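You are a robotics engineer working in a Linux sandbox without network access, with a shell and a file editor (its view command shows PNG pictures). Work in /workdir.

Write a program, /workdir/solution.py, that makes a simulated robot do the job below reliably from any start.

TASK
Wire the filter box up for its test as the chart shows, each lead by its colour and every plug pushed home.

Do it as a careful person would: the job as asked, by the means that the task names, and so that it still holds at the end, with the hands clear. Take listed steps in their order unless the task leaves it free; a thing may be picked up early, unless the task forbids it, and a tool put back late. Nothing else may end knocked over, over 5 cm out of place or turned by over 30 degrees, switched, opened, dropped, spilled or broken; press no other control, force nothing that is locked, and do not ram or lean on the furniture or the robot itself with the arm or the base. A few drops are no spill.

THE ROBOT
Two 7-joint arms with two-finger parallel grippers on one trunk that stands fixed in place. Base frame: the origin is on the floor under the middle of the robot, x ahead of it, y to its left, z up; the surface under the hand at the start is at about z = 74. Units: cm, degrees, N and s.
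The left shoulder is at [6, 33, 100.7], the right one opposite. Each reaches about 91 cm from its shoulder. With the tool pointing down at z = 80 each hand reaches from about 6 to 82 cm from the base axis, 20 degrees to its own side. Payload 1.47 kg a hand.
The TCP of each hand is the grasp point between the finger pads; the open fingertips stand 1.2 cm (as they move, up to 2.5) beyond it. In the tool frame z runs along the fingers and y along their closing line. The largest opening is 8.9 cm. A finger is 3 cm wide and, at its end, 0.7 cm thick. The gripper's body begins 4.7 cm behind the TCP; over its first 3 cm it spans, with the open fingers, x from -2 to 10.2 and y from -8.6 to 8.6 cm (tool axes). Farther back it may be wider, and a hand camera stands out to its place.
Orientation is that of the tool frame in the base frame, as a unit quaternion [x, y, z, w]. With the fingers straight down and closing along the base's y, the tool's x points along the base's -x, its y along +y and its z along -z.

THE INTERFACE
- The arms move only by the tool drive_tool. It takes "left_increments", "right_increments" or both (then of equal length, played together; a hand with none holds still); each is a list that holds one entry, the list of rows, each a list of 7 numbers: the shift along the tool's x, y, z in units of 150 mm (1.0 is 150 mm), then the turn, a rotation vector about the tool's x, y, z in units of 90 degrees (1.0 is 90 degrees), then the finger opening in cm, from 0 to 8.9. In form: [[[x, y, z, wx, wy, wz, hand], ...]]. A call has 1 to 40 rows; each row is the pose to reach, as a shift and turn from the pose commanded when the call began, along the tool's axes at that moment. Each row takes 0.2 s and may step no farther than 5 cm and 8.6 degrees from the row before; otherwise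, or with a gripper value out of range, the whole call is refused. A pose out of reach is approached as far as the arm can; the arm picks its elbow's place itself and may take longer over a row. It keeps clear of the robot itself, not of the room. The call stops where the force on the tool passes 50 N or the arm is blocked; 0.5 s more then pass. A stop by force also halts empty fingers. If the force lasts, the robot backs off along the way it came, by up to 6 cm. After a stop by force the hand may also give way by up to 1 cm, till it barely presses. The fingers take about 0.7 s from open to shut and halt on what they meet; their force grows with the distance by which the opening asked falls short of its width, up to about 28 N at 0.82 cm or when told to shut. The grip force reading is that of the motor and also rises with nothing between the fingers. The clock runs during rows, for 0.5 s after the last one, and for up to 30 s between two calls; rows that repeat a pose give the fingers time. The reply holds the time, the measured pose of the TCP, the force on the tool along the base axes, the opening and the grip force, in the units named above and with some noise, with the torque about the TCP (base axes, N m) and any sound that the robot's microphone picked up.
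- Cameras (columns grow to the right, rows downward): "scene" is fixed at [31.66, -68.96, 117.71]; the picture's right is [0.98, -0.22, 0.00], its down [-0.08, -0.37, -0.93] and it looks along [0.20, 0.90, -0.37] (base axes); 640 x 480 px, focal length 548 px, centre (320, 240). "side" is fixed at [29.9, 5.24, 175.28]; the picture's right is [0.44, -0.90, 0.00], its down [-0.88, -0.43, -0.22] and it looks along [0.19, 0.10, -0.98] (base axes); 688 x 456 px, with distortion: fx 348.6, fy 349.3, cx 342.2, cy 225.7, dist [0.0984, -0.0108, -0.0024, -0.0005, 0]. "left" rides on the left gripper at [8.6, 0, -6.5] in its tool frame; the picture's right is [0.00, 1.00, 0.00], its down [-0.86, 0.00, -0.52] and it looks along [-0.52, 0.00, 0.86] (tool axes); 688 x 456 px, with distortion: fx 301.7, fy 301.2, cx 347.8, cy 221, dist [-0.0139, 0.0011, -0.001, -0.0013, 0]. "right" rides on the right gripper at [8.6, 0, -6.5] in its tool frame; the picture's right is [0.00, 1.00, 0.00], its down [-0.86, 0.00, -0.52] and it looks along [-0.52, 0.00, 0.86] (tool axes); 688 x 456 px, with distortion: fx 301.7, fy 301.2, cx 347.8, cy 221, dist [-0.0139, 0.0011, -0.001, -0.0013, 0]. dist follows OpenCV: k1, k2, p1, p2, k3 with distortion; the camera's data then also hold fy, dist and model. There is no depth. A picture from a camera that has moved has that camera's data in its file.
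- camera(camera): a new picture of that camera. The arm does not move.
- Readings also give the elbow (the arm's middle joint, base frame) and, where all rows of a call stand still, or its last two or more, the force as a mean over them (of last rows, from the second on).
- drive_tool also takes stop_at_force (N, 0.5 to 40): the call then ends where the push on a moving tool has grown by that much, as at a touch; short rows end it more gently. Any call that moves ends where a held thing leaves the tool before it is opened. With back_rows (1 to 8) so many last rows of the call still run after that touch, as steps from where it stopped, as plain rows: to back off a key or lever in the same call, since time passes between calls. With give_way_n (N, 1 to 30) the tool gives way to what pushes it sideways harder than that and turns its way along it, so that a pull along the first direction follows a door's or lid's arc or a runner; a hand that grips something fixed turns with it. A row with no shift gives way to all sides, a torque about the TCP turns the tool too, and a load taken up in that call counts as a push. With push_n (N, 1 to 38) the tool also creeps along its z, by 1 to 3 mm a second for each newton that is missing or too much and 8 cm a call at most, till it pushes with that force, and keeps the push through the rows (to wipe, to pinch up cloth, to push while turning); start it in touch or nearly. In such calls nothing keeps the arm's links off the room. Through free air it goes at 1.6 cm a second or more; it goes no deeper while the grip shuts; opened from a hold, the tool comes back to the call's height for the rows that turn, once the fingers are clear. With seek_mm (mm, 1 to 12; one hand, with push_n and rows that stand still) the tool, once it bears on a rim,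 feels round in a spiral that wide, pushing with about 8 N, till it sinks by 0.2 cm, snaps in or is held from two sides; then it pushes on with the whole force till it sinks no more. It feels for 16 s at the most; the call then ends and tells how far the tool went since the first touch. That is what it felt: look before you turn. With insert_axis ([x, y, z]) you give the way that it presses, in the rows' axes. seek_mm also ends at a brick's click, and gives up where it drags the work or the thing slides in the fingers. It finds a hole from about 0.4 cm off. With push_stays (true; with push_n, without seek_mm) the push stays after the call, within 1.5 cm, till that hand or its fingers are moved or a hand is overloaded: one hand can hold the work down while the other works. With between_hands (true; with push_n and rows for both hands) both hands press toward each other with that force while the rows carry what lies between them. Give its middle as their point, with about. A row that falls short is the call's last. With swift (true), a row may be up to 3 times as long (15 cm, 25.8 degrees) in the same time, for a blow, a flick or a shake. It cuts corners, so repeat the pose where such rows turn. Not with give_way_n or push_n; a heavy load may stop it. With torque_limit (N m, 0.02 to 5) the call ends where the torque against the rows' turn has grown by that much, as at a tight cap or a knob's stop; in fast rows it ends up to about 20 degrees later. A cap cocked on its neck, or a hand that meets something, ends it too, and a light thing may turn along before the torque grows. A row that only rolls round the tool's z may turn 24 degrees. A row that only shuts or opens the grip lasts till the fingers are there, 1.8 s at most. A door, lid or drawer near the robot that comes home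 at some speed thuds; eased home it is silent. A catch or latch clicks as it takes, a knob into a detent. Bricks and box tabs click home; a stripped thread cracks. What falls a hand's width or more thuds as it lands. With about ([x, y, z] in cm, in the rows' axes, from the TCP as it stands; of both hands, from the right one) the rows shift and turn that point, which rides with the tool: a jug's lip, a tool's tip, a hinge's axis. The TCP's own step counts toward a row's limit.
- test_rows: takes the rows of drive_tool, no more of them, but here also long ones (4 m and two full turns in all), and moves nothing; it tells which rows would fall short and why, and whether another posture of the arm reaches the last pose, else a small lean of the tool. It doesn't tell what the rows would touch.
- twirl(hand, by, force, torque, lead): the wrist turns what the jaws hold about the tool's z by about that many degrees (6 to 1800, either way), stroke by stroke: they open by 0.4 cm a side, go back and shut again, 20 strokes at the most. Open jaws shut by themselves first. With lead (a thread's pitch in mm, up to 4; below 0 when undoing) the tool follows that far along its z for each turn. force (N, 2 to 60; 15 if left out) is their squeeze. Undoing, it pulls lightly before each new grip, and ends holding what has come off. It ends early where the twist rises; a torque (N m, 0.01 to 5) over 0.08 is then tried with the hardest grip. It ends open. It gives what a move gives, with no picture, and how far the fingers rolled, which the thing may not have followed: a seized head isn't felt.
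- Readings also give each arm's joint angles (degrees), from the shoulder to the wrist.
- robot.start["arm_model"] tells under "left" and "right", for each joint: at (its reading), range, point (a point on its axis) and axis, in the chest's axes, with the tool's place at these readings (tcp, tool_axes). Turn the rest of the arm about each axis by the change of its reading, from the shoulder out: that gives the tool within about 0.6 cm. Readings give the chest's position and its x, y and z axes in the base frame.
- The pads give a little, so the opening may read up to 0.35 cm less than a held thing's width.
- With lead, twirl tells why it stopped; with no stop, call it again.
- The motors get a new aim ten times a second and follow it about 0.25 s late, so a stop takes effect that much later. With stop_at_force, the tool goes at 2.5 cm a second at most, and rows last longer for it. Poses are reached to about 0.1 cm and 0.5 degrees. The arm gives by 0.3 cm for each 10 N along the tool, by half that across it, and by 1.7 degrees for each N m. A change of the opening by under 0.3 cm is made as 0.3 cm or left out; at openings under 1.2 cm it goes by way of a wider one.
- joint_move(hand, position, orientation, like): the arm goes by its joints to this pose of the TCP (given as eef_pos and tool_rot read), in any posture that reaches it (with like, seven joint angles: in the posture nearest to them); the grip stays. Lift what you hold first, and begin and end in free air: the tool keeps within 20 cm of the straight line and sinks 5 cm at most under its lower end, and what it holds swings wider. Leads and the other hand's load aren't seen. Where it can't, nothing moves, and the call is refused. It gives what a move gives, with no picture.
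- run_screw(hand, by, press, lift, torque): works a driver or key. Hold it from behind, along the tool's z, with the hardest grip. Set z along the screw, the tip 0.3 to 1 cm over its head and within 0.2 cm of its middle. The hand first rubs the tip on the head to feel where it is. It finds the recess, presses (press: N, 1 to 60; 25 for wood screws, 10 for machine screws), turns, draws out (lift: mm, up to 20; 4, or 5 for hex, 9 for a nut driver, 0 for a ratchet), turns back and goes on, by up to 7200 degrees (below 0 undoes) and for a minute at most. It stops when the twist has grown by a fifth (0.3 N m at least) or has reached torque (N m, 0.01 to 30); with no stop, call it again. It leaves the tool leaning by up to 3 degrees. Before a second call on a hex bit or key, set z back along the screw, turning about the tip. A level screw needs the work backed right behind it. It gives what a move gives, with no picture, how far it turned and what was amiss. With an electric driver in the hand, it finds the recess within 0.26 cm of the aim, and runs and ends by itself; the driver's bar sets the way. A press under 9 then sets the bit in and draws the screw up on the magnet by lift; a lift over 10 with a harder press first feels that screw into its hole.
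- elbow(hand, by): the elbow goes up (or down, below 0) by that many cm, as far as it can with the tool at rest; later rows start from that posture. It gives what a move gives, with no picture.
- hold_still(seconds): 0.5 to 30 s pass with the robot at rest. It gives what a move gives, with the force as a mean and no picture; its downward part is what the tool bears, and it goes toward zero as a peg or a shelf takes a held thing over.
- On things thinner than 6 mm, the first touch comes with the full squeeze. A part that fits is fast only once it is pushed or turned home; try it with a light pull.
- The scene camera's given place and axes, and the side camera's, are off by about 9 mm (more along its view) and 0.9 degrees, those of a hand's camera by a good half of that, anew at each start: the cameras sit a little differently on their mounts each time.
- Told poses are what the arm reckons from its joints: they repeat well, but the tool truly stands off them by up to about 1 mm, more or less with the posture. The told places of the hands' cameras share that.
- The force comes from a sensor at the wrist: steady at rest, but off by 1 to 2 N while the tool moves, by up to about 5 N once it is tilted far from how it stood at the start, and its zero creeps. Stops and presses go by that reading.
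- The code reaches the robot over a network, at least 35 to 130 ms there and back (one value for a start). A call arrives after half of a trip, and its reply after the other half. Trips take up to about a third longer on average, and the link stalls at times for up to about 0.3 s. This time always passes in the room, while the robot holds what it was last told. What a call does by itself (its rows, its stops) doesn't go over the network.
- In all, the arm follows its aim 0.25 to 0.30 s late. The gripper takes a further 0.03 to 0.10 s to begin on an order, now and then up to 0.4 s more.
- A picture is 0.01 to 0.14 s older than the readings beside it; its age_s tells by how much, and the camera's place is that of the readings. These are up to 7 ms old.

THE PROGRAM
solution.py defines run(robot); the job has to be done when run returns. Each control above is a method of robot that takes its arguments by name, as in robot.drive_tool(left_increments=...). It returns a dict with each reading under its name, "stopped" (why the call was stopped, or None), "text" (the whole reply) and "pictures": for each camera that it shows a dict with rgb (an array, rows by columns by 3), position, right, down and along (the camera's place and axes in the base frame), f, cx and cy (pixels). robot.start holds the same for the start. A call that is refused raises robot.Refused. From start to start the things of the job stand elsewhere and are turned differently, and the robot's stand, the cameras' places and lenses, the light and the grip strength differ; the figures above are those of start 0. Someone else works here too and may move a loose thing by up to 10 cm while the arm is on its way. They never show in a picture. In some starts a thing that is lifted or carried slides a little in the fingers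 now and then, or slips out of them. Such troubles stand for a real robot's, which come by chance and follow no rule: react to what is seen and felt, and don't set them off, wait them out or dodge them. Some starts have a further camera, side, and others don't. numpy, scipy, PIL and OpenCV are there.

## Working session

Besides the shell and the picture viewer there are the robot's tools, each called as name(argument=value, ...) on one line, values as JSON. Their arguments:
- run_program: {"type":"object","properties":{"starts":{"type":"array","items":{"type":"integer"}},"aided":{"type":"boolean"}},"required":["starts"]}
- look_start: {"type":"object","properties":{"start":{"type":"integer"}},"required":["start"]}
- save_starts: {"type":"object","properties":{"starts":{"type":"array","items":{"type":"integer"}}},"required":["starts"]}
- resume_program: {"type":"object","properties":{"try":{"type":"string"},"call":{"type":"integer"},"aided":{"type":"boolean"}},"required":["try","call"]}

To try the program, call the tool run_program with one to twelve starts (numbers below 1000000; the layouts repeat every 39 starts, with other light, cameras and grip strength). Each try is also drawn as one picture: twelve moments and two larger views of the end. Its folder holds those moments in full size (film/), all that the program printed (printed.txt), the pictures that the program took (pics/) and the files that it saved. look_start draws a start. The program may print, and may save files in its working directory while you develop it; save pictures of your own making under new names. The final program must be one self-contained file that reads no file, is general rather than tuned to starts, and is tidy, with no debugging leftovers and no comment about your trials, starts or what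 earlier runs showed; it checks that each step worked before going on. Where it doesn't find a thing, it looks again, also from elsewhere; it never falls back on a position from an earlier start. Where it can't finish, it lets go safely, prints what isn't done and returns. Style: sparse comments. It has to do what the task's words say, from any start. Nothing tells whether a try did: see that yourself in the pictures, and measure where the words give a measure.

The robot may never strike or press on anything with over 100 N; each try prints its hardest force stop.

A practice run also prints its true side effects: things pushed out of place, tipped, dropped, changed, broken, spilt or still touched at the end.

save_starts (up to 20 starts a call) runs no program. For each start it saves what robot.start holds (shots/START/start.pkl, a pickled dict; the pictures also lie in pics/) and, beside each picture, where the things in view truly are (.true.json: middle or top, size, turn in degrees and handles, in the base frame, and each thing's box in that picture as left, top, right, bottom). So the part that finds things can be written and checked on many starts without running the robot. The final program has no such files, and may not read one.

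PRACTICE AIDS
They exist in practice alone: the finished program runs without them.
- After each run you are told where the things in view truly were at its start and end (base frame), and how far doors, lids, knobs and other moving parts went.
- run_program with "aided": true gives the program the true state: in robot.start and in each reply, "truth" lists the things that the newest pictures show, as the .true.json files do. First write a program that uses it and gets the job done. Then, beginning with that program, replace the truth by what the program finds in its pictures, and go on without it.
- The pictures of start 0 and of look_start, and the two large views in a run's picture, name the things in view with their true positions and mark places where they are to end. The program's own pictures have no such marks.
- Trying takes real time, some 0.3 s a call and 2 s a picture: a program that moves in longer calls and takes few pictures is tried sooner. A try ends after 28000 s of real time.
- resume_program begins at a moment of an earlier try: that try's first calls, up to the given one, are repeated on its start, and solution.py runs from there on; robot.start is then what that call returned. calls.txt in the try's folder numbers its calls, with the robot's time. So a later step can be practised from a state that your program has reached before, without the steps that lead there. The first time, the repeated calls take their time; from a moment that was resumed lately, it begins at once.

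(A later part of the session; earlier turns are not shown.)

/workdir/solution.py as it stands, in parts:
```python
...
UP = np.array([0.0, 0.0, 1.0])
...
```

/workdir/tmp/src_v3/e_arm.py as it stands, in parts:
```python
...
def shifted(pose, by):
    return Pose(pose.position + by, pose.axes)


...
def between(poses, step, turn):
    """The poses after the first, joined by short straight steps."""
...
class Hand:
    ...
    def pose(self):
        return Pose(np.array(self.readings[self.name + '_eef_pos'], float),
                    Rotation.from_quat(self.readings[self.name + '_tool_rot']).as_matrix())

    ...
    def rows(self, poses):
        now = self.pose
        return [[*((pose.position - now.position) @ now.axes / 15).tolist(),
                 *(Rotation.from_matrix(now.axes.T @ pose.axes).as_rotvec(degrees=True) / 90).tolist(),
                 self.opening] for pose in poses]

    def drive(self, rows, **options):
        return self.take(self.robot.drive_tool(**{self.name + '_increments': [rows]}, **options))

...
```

View /workdir/runs/019_start402/film/05_136s.png

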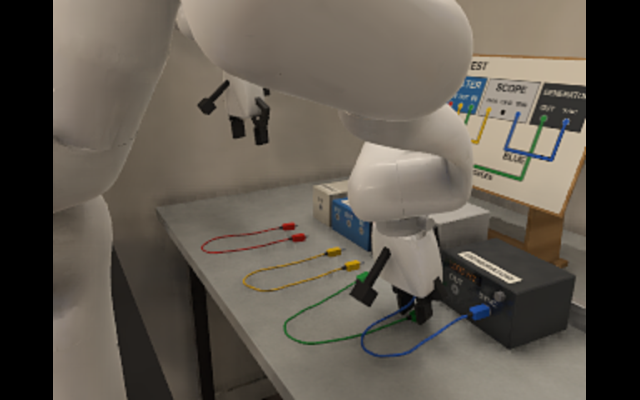

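View /workdir/runs/019_start402/map28.png

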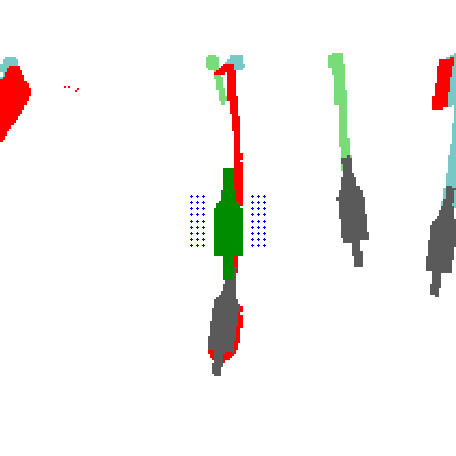

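```bash
cd /workdir; for d in runs/01[789]_*; do awk -v d=$(basename $d) '/ == /{k=$3" "$4" "$5} / grip c/{g=$0} / drag /{print d, k, "|", g, "|", $3,$4,$5,$6,$7}' $d/notes.txt; done | sed 's/grip //' | cut -c1-170; grep -h -m1 "rank" runs/019_start402/notes.txt
```

```text
017_start11 ('filter', 'OUT') yellow | [163|32] c2.9 turn 0 open 3.5 behind 1.9 clean 0 firm 0 | [ 6.1 -5.1 0. ]
017_start11 ('filter', 'OUT') yellow | [197|35] c1.4 turn 0 open 2.8 behind 3.3 clean 1 firm 0 | [-2.3 1.9 0. ] 0.2
017_start11 ('scope', 'CH A') | [237|41] c3.2 turn 0 open 4.5 behind 2.7 clean 0 firm 0 | [ 1.4 -7.9 0. ]
017_start17 ('scope', 'TRIG') blue | [363|56] c2.7 turn -25 open 2.8 behind 6.3 clean 1 firm 0 | [-7.5 -2.7 0. ] 0.2
017_start20 ('scope', 'TRIG') blue | [139|28] c1.5 turn 0 open 2.4 behind 0.5 clean 1 firm 0 | [4.5 0. 0. ] 2.2
017_start26 ('generator', 'OUT') green | [109|24] c1.8 turn 11 open 2.8 behind 3.8 clean 1 firm 0 | [-1. -5.9 0. ] 0.2
017_start9 ('scope', 'CH A') | [163|32] c3.0 turn 0 open 4.5 behind 1.9 clean 0 firm 0 | [ 1. -5.9 0. ]
017_start9 ('generator', 'OUT') green | [285|48] c1.7 turn 0 open 2.4 behind 3.8 clean 1 firm 0 | [0.8 4.4 0. ] 0.2
017_start9 ('filter', 'OUT') yellow | [335|55] c1.4 turn 0 open 2.8 behind 3.3 clean 1 firm 0 | [ 3.4 -2.9 0. ]
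018_start19 ('filter', 'IN') green | [223|41] c1.2 turn 0 open 2.8 behind 1.9 clean 1 firm 0 | [ 2.3 -3.9 0. ]
018_start21 ('scope', 'TRIG') blue | [300|50] c1.6 turn 0 open 2.4 behind -0.5 clean 1 firm 0 | [6. 0. 0.] 0.2 0
018_start32 ('scope', 'CH A') | [206|36] c2.3 turn 0 open 1.5 behind 5.5 clean 1 firm 0 | [-7.5 -2.7 0. ] 0.2
019_start391 ('filter', 'IN') green | [303|50] c1.2 turn 0 open 2.8 behind 1.9 clean 1 firm 0 | [ 2.3 -3.9 0. ]
019_start393 ('generator', 'OUT') green | [315|49] c2.3 turn 0 open 2.8 behind 6.3 clean 1 firm 0 | [1. 5.9 0. ] 0.2
019_start394 ('supply', '9V') red | [187|32] c1.9 turn -25 open 3.5 behind 1.0 clean 1 firm 0 | [-1.4 7.9 0. ] 0.2
019_start395 ('filter', 'IN') green | [311|48] c1.4 turn 0 open 2.8 behind 0.5 clean 1 firm 0 | [4.6 3.9 0. ] 0.2
019_start397 ('generator', 'OUT') green | [110|24] c2.1 turn 0 open 2.0 behind 4.8 clean 1 firm 0 | [-1. -5.9 0. ] 0.2
019_start402 ('generator', 'OUT') green | [123|28] c2.8 turn 0 open 2.8 behind 1.9 clean 0 firm 0 | [-1.4 -7.9 0. ] 0.2
019_start402 ('filter', 'IN') green | [151|30] c0.0 turn 0 open 2.8 behind 1.9 clean 1 firm 1 | [2.8 1. 0. ] 2.2
019_start402 ('filter', 'OUT') yellow | [265|46] c2.8 turn 0 open 2.0 behind 6.3 clean 1 firm 0 | [0.8 4.4 0. ] 0.2
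019_start403 ('filter', 'IN') green | [275|44] c1.9 turn 0 open 2.4 behind -0.5 clean 1 firm 0 | [-6. 0. 0.] 2.2 0
019_start405 ('scope', 'TRIG') blue | [100|25] c2.0 turn 0 open 2.8 behind 4.8 clean 1 firm 0 | [1. 5.9 0. ] 0.2
019_start417 ('filter', 'OUT') yellow | [130|29] c3.1 turn 0 open 4.5 behind 1.9 clean 0 firm 0 | [-1.4 7.9 0. ] 0.2
[51|17] rank [(('scope', 'TRIG'), 0.0, 1.05), (('generator', 'SYNC'), 0.0, 1.06), (('scope', 'CH A'), 0.0, 1.12)]
```

```bash
cd /workdir; python - <<'E'
import cv2,numpy as np,glob
d='/workdir/runs/019_start402/'
ims=[cv2.imread(d+'pics/'+n) for n in ('084_right.png','087_right.png','090_right.png','098_right.png') ]
fs=sorted(glob.glob(d+'pics/*_right.png'))
ims=[cv2.imread(d+'pics/'+n) for n in ('082_right.png','087_right.png','090_right.png','098_right.png') ]
cv2.imwrite('tmp/v.png',np.vstack([np.hstack(ims[:2]),np.hstack(ims[2:])]))
E
```

```text
[ WARN:0@0.013] global loadsave.cpp:275 findDecoder imread_('/workdir/runs/019_start402/pics/084_right.png'): can't open/read file: check file path/integrity
```

View /workdir/tmp/v.png

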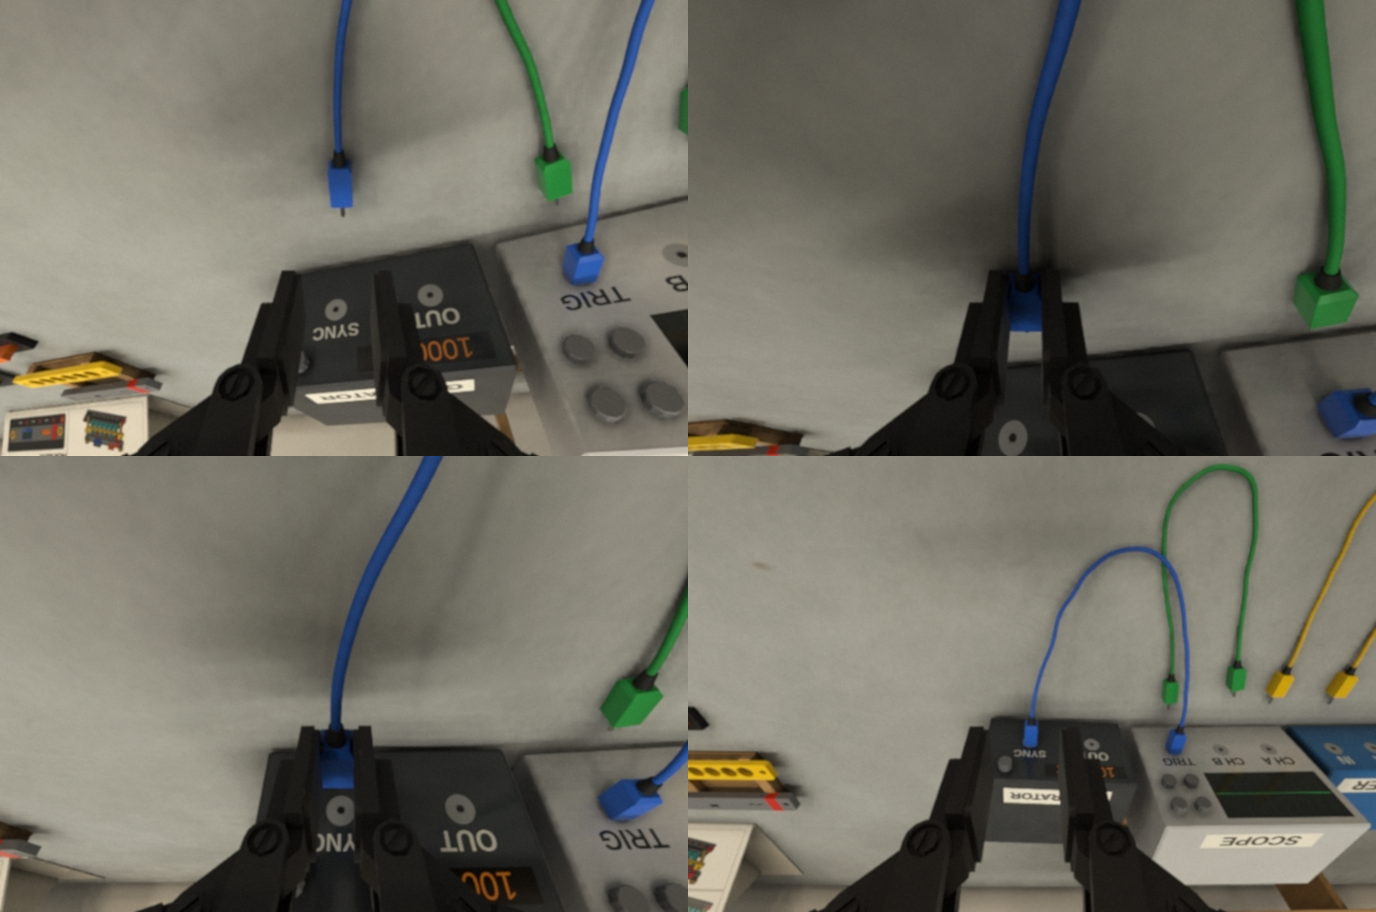

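```bash
cd /workdir; cat src/a_head.py src/b_view.py src/c_box.py src/d_plug.py src/dz_lead.py src/e_arm.py > tmp/base.py; cat > tmp/exp.py <<'E'

def note(*a): print(*a)
def trace(h, r): pass
def run(robot):
    R = dict(robot.start)
    R.update(robot.hold_still(seconds=0.5))
    import pickle
    class H(Hand):
        def __init__(s):
            s.robot, s.name, s.readings, s.side = robot, 'right', R, -1
            s.opening, s.heard = 2.8, ''
        def go(s, *poses, step=0.5, **o):
            return s.drive(s.rows(between([s.pose, *poses], step, 7.0)), **o)
    h = H()
    def shot(tag):
        robot.camera(camera='right'); robot.camera(camera='scene')
        print(tag, h.pose.position, h.force, h.width)
    shot('start')
    for k in range(4):
        st = h.go(shifted(h.pose, -3 * h.pose.axes[:, 2]), stop_at_force=4)
        shot('up %s' % st)
        if st: break
E
cat tmp/base.py tmp/exp.py > solution.py
```

```text
(no output)
```

resume_program(try="019_start402", call=95)

```text
start 402: the program ran to its end; ended at 145 s after 15 calls; force stops 0; side effects: rig blue lead is still touched; picture: runs/020_start402/film.png
truly, at the start (base frame, cm): red lead middle [41.0, 15.0, 74.3]; red plug middle [53.5, 16.9, 74.7], turned -98.0 degrees; red plug middle [52.5, 9.7, 74.7], turned -98.0 degrees; yellow lead middle [43.2, -4.1, 74.3]; yellow plug middle [55.6, -0.7, 74.7], turned -91.0 degrees; yellow plug middle [55.5, -7.9, 74.7], turned -91.0 degrees; green lead middle [43.4, -19.6, 74.3]; green plug middle [54.5, -13.1, 74.7], turned -75.0 degrees; green plug middle [56.3, -20.1, 74.7], turned -81.0 degrees; blue lead middle [41.3, -26.5, 74.4]; blue plug middle [54.1, -27.8, 74.7], turned -106.0 degrees; blue plug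 middle [52.1, -32.2, 74.7], turned -102.0 degrees; power unit middle [68.0, 16.5, 78.2], turned -90.0 degrees
truly, at the end (base frame, cm): red lead middle [41.0, 15.0, 74.3]; red plug middle [53.5, 16.9, 74.7], turned -98.0 degrees; red plug middle [52.5, 9.7, 74.7], turned -98.0 degrees; yellow lead middle [43.2, -4.1, 74.3]; yellow plug middle [55.6, -0.7, 74.7], turned -91.0 degrees; yellow plug middle [55.5, -7.9, 74.7], turned -91.0 degrees; green lead middle [42.7, -21.5, 74.3]; green plug middle [54.5, -13.1, 74.7], turned -75.0 degrees; green plug middle [55.1, -27.9, 74.7], turned -93.0 degrees; blue lead middle [51.9, -29.8, 83.5]; blue plug middle [60.9, -19.7, 78.2], turned -88.0 degrees; blue plug middle [59.5, -36.0, 78.2], turned -94.0 degrees; signal generator middle [66.4, -33.5, 78.7], turned -94.0 degrees; oscilloscope middle [67.6, -14.0, 80.7], turned -90.0 degrees; power unit middle [68.0, 16.5, 78.2], turned -90.0 degrees; filter box middle [68.0, 4.0, 77.7], turned -90.0 degrees
start [ 53.69 -28.07  77.29] [-0.1  0.  -0.5] 2.81
up None [ 52.9  -28.15  80.18] [ 0.2  0.8 -0.5] 2.81
up None [ 52.18 -28.35  83.12] [ 0.3  0.5 -0.6] 2.81
up None [ 51.38 -28.49  86.01] [ 0.1  0.  -0.4] 2.81
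up None [ 50.66 -28.59  88.88] [ 0.2  0.  -0.5] 2.81
```

```bash
cd /workdir; ls runs/020_start402/pics | tail -22; python - <<'E'
import cv2,numpy as np,glob
d='/workdir/runs/020_start402/'
r=[cv2.imread(f)[100:456,150:550] for f in sorted(glob.glob(d+'pics/*_right.png'))[-5:]]
s=[cv2.resize(cv2.imread(f)[200:420,230:480],(400,356)) for f in sorted(glob.glob(d+'pics/*_scene.png'))[-5:]]
k=[0,1,2,4]
cv2.imwrite('tmp/v.png',np.vstack([np.hstack([r[i] for i in k]),np.hstack([s[i] for i in k])]))
E
```

```text
119_right.json
119_right.png
120_scene.json
120_scene.png
122_right.json
122_right.png
123_scene.json
123_scene.png
125_right.json
125_right.png
126_scene.json
126_scene.png
128_right.json
128_right.png
129_scene.json
129_scene.png
131_right.json
131_right.png
132_scene.json
132_scene.png
```

View /workdir/tmp/v.png

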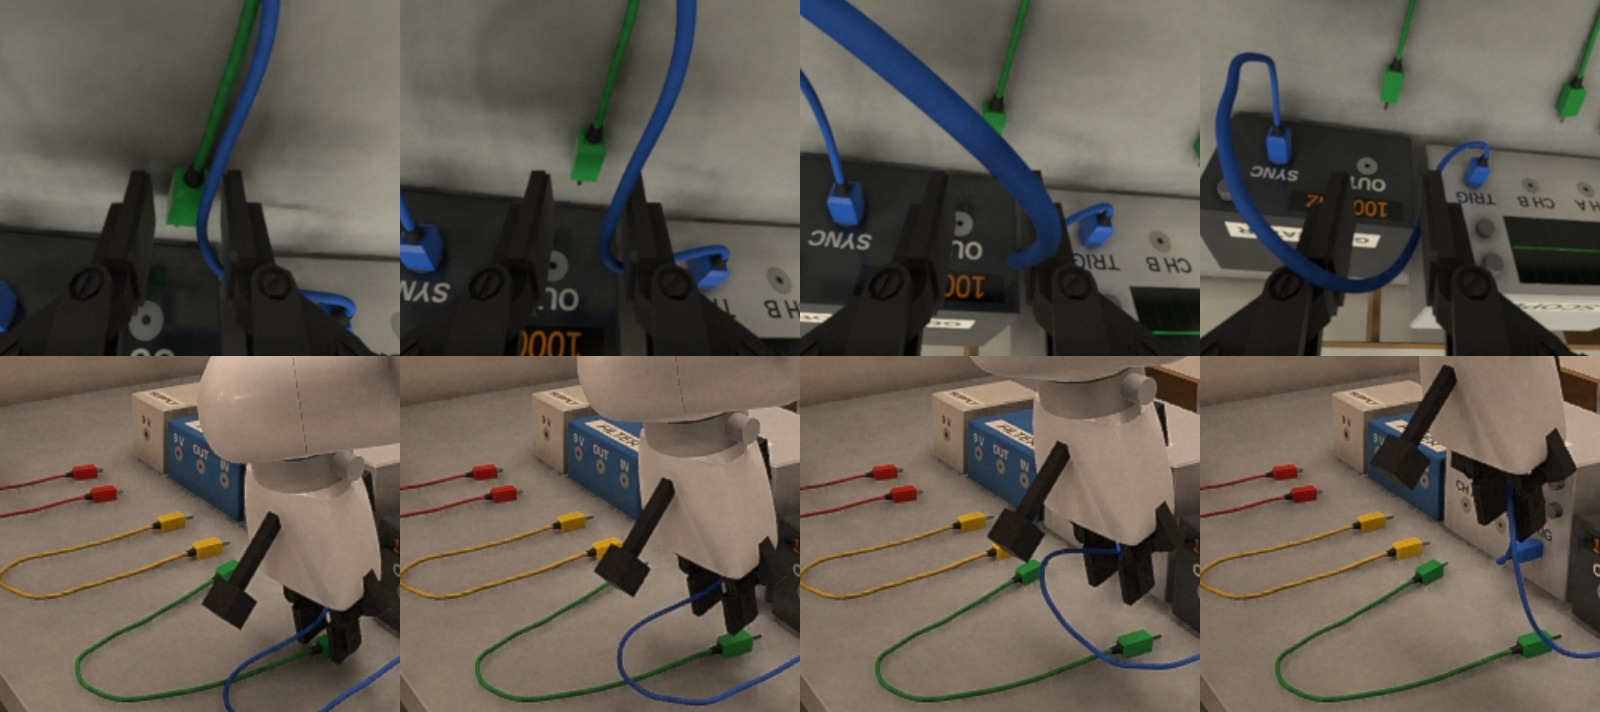

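```bash
cd /workdir; python - <<'E'
s=open('tmp/exp.py').read()
i=s.index("    shot('start')")
s=s[:i]+'''    h.go(shifted(h.pose, 1.2 * UP), stop_at_force=4)
    h.go(shifted(h.pose, np.array([1.4, 7.9, 0])), stop_at_force=5)
    shot('back')
    h.go(shifted(h.pose, np.array([0, 1.0, 0])), stop_at_force=5)
    shot('beyond')
    for k in range(2):
        st = h.go(shifted(h.pose, -4 * h.pose.axes[:, 2]), stop_at_force=4)
        shot('up %s' % st)
        if st: break
'''
open('tmp/exp2.py','w').write(s)
E
cat tmp/base.py tmp/exp2.py > solution.py; cat > tmp/show.py <<'E'
import cv2,numpy as np,glob,sys
d='/workdir/runs/%s/'%sys.argv[1]; n=int(sys.argv[2])
r=[cv2.imread(f)[100:456,150:550] for f in sorted(glob.glob(d+'pics/*_right.png'))[-n:]]
s=[cv2.resize(cv2.imread(f)[200:420,230:480],(400,356)) for f in sorted(glob.glob(d+'pics/*_scene.png'))[-n:]]
cv2.imwrite('/workdir/tmp/v.png',np.vstack([np.hstack(r),np.hstack(s)]))
E
```

```text
(no output)
```

resume_program(try="019_start402", call=95)

```text
start 402: the program ran to its end; ended at 148 s after 14 calls; force stops 0; side effects: none; picture: runs/021_start402/film.png
truly, at the start (base frame, cm): red lead middle [41.0, 15.0, 74.3]; red plug middle [53.5, 16.9, 74.7], turned -98.0 degrees; red plug middle [52.5, 9.7, 74.7], turned -98.0 degrees; yellow lead middle [43.2, -4.1, 74.3]; yellow plug middle [55.6, -0.7, 74.7], turned -91.0 degrees; yellow plug middle [55.5, -7.9, 74.7], turned -91.0 degrees; green lead middle [43.4, -19.6, 74.3]; green plug middle [54.5, -13.1, 74.7], turned -75.0 degrees; green plug middle [56.3, -20.1, 74.7], turned -81.0 degrees; blue lead middle [41.3, -26.5, 74.4]; blue plug middle [54.1, -27.8, 74.7], turned -106.0 degrees; blue plug middle [52.1,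 -32.2, 74.7], turned -102.0 degrees; power unit middle [68.0, 16.5, 78.2], turned -90.0 degrees
truly, at the end (base frame, cm): red lead middle [41.0, 15.0, 74.3]; red plug middle [53.5, 16.9, 74.7], turned -98.0 degrees; red plug middle [52.5, 9.7, 74.7], turned -98.0 degrees; yellow lead middle [43.2, -4.1, 74.3]; yellow plug middle [55.6, -0.7, 74.7], turned -91.0 degrees; yellow plug middle [55.5, -7.9, 74.7], turned -91.0 degrees; green lead middle [42.7, -21.5, 74.3]; green plug middle [54.5, -13.1, 74.7], turned -75.0 degrees; green plug middle [55.1, -27.9, 74.7], turned -94.0 degrees; blue lead middle [49.2, -27.5, 76.2]; blue plug middle [60.9, -19.6, 78.2], turned -91.0 degrees; blue plug middle [59.5, -36.0, 78.2], turned -94.0 degrees; oscilloscope middle [67.6, -14.0, 80.7], turned -90.0 degrees; signal generator middle [66.4, -33.5, 78.7], turned -94.0 degrees; power unit middle [68.0, 16.5, 78.2], turned -90.0 degrees; filter box middle [68.0, 4.0, 77.7], turned -90.0 degrees
back [ 54.97 -20.21  78.43] [-2.8 -1.1 -0.9] 2.81
beyond [ 55.09 -19.17  78.55] [ 0.1 -0.4 -0.3] 2.81
up None [ 54.11 -19.36  82.35] [ 0.3 -0.1 -0.2] 2.81
up None [ 52.99 -19.5   86.29] [ 0.1  0.1 -0.1] 2.81
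```

```bash
cd /workdir; python tmp/show.py 021_start402 4
```

```text
(no output)
```

View /workdir/tmp/v.png

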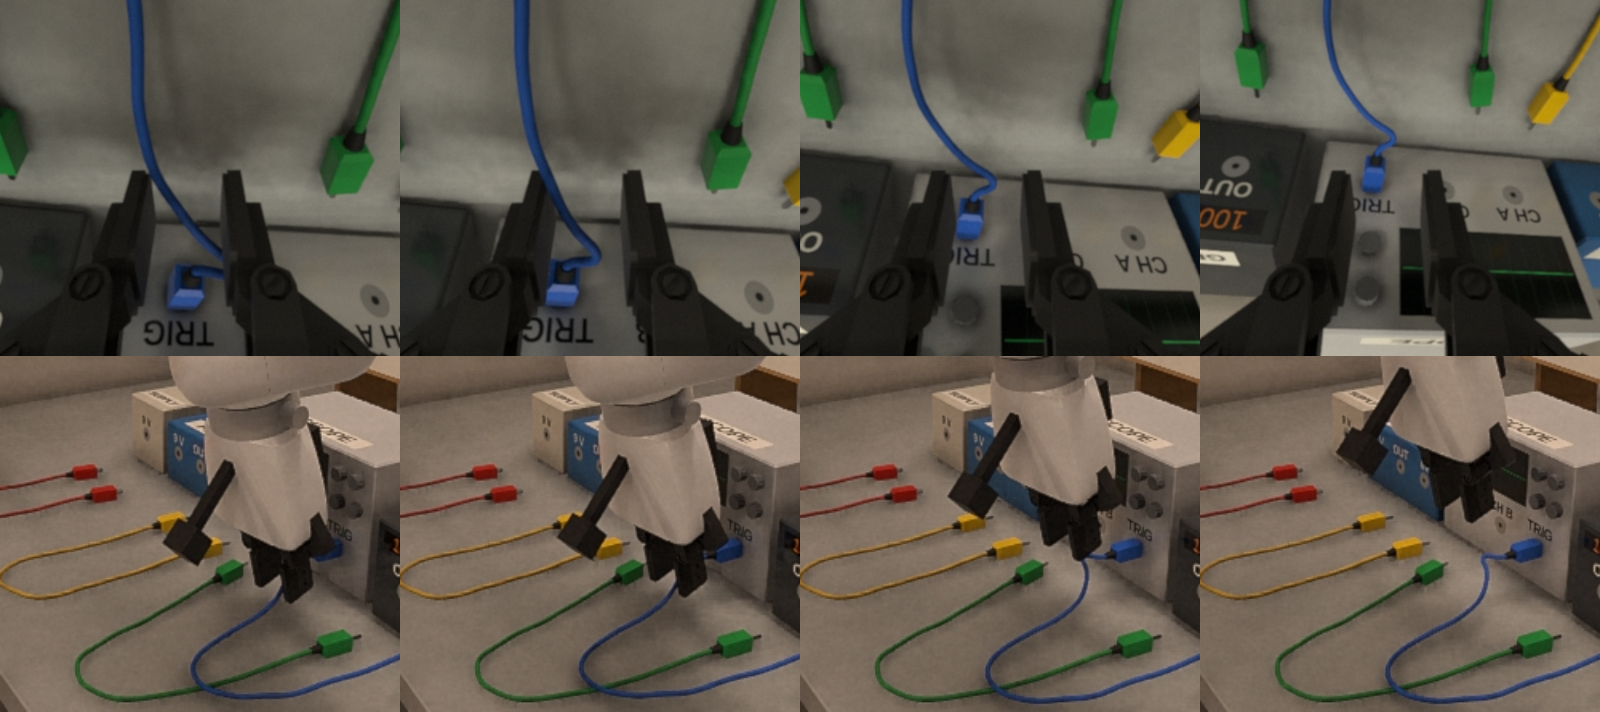

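```bash
cd /workdir; for d in runs/01[789]_*; do awk -v d=$(basename $d) '/ rank /{r=$0} / == /{k=$3" "$4" "$5} / grip c/{g=$0} / drag /{split(r,a,")"); print d, "|", g, "|", a[1] a[2]}' $d/notes.txt; done | sed 's/grip //; s/turn//;s/rank//' | cut -c1-170; python - <<'E'
import cv2,numpy as np
ims=[cv2.imread('/workdir/runs/%s.png'%n) for n in ('017_start11/map32','017_start11/map41','017_start9/map32','019_start417/map29')]
cv2.imwrite('/workdir/tmp/v.png',np.hstack([cv2.copyMakeBorder(cv2.resize(i,(350,350)),0,0,0,3,0) for i in ims]))
E
```

```text
017_start11 | [163|32] c2.9  0 open 3.5 behind 1.9 clean 0 firm 0 | [149|29]  [(('filter', 'OUT', 0.88, 1.43
017_start11 | [197|35] c1.4  0 open 2.8 behind 3.3 clean 1 firm 0 | [181|33]  [(('filter', 'OUT', 0.07, 0.78
017_start11 | [237|41] c3.2  0 open 4.5 behind 2.7 clean 0 firm 0 | [229|39]  [(('scope', 'CH A', 0.0, 0.56
017_start17 | [363|56] c2.7  -25 open 2.8 behind 6.3 clean 1 firm 0 | [345|53]  [(('scope', 'TRIG', 0.98, 1.17
017_start20 | [139|28] c1.5  0 open 2.4 behind 0.5 clean 1 firm 0 | [126|25]  [(('scope', 'TRIG', 0.48, 0.6
017_start26 | [109|24] c1.8  11 open 2.8 behind 3.8 clean 1 firm 0 | [91|21]  [(('generator', 'OUT', 0.81, 0.87
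017_start9 | [163|32] c3.0  0 open 4.5 behind 1.9 clean 0 firm 0 | [153|29]  [(('scope', 'CH A', 0.96, 1.03
017_start9 | [285|48] c1.7  0 open 2.4 behind 3.8 clean 1 firm 0 | [268|45]  [(('generator', 'OUT', 0.97, 1.38
017_start9 | [335|55] c1.4  0 open 2.8 behind 3.3 clean 1 firm 0 | [322|52]  [(('filter', 'OUT', 0.38, 0.49
018_start19 | [223|41] c1.2  0 open 2.8 behind 1.9 clean 1 firm 0 | [207|38]  [(('filter', 'IN', 0.56, 0.61
018_start21 | [300|50] c1.6  0 open 2.4 behind -0.5 clean 1 firm 0 | [284|47]  [(('scope', 'TRIG', 0.9, 0.96
018_start32 | [206|36] c2.3  0 open 1.5 behind 5.5 clean 1 firm 0 | [194|33]  [(('scope', 'CH A', 0.95, 0.96
019_start391 | [303|50] c1.2  0 open 2.8 behind 1.9 clean 1 firm 0 | [287|47]  [(('filter', 'IN', 0.53, 0.54
019_start393 | [315|49] c2.3  0 open 2.8 behind 6.3 clean 1 firm 0 | [303|46]  [(('generator', 'OUT', 0.75, 0.76
019_start394 | [187|32] c1.9  -25 open 3.5 behind 1.0 clean 1 firm 0 | [154|29]  [(('supply', '9V', 0.0, 0.7
019_start395 | [311|48] c1.4  0 open 2.8 behind 0.5 clean 1 firm 0 | [283|45]  [(('filter', 'IN', 0.92, 0.96
019_start397 | [110|24] c2.1  0 open 2.0 behind 4.8 clean 1 firm 0 | [90|21]  [(('generator', 'OUT', 0.98, 1.09
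019_start402 | [123|28] c2.8  0 open 2.8 behind 1.9 clean 0 firm 0 | [112|25]  [(('generator', 'OUT', 0.95, 1.09
019_start402 | [151|30] c0.0  0 open 2.8 behind 1.9 clean 1 firm 1 | [144|29]  [(('filter', 'IN', 0.02, 0.03
019_start402 | [265|46] c2.8  0 open 2.0 behind 6.3 clean 1 firm 0 | [250|43]  [(('filter', 'OUT', 0.0, 0.06
019_start403 | [275|44] c1.9  0 open 2.4 behind -0.5 clean 1 firm 0 | [256|41]  [(('filter', 'IN', 0.2, 0.27
019_start405 | [100|25] c2.0  0 open 2.8 behind 4.8 clean 1 firm 0 | [84|22]  [(('scope', 'TRIG', 0.0, 0.39
019_start417 | [130|29] c3.1  0 open 4.5 behind 1.9 clean 0 firm 0 | [119|26]  [(('filter', 'OUT', 0.71, 1.54
```

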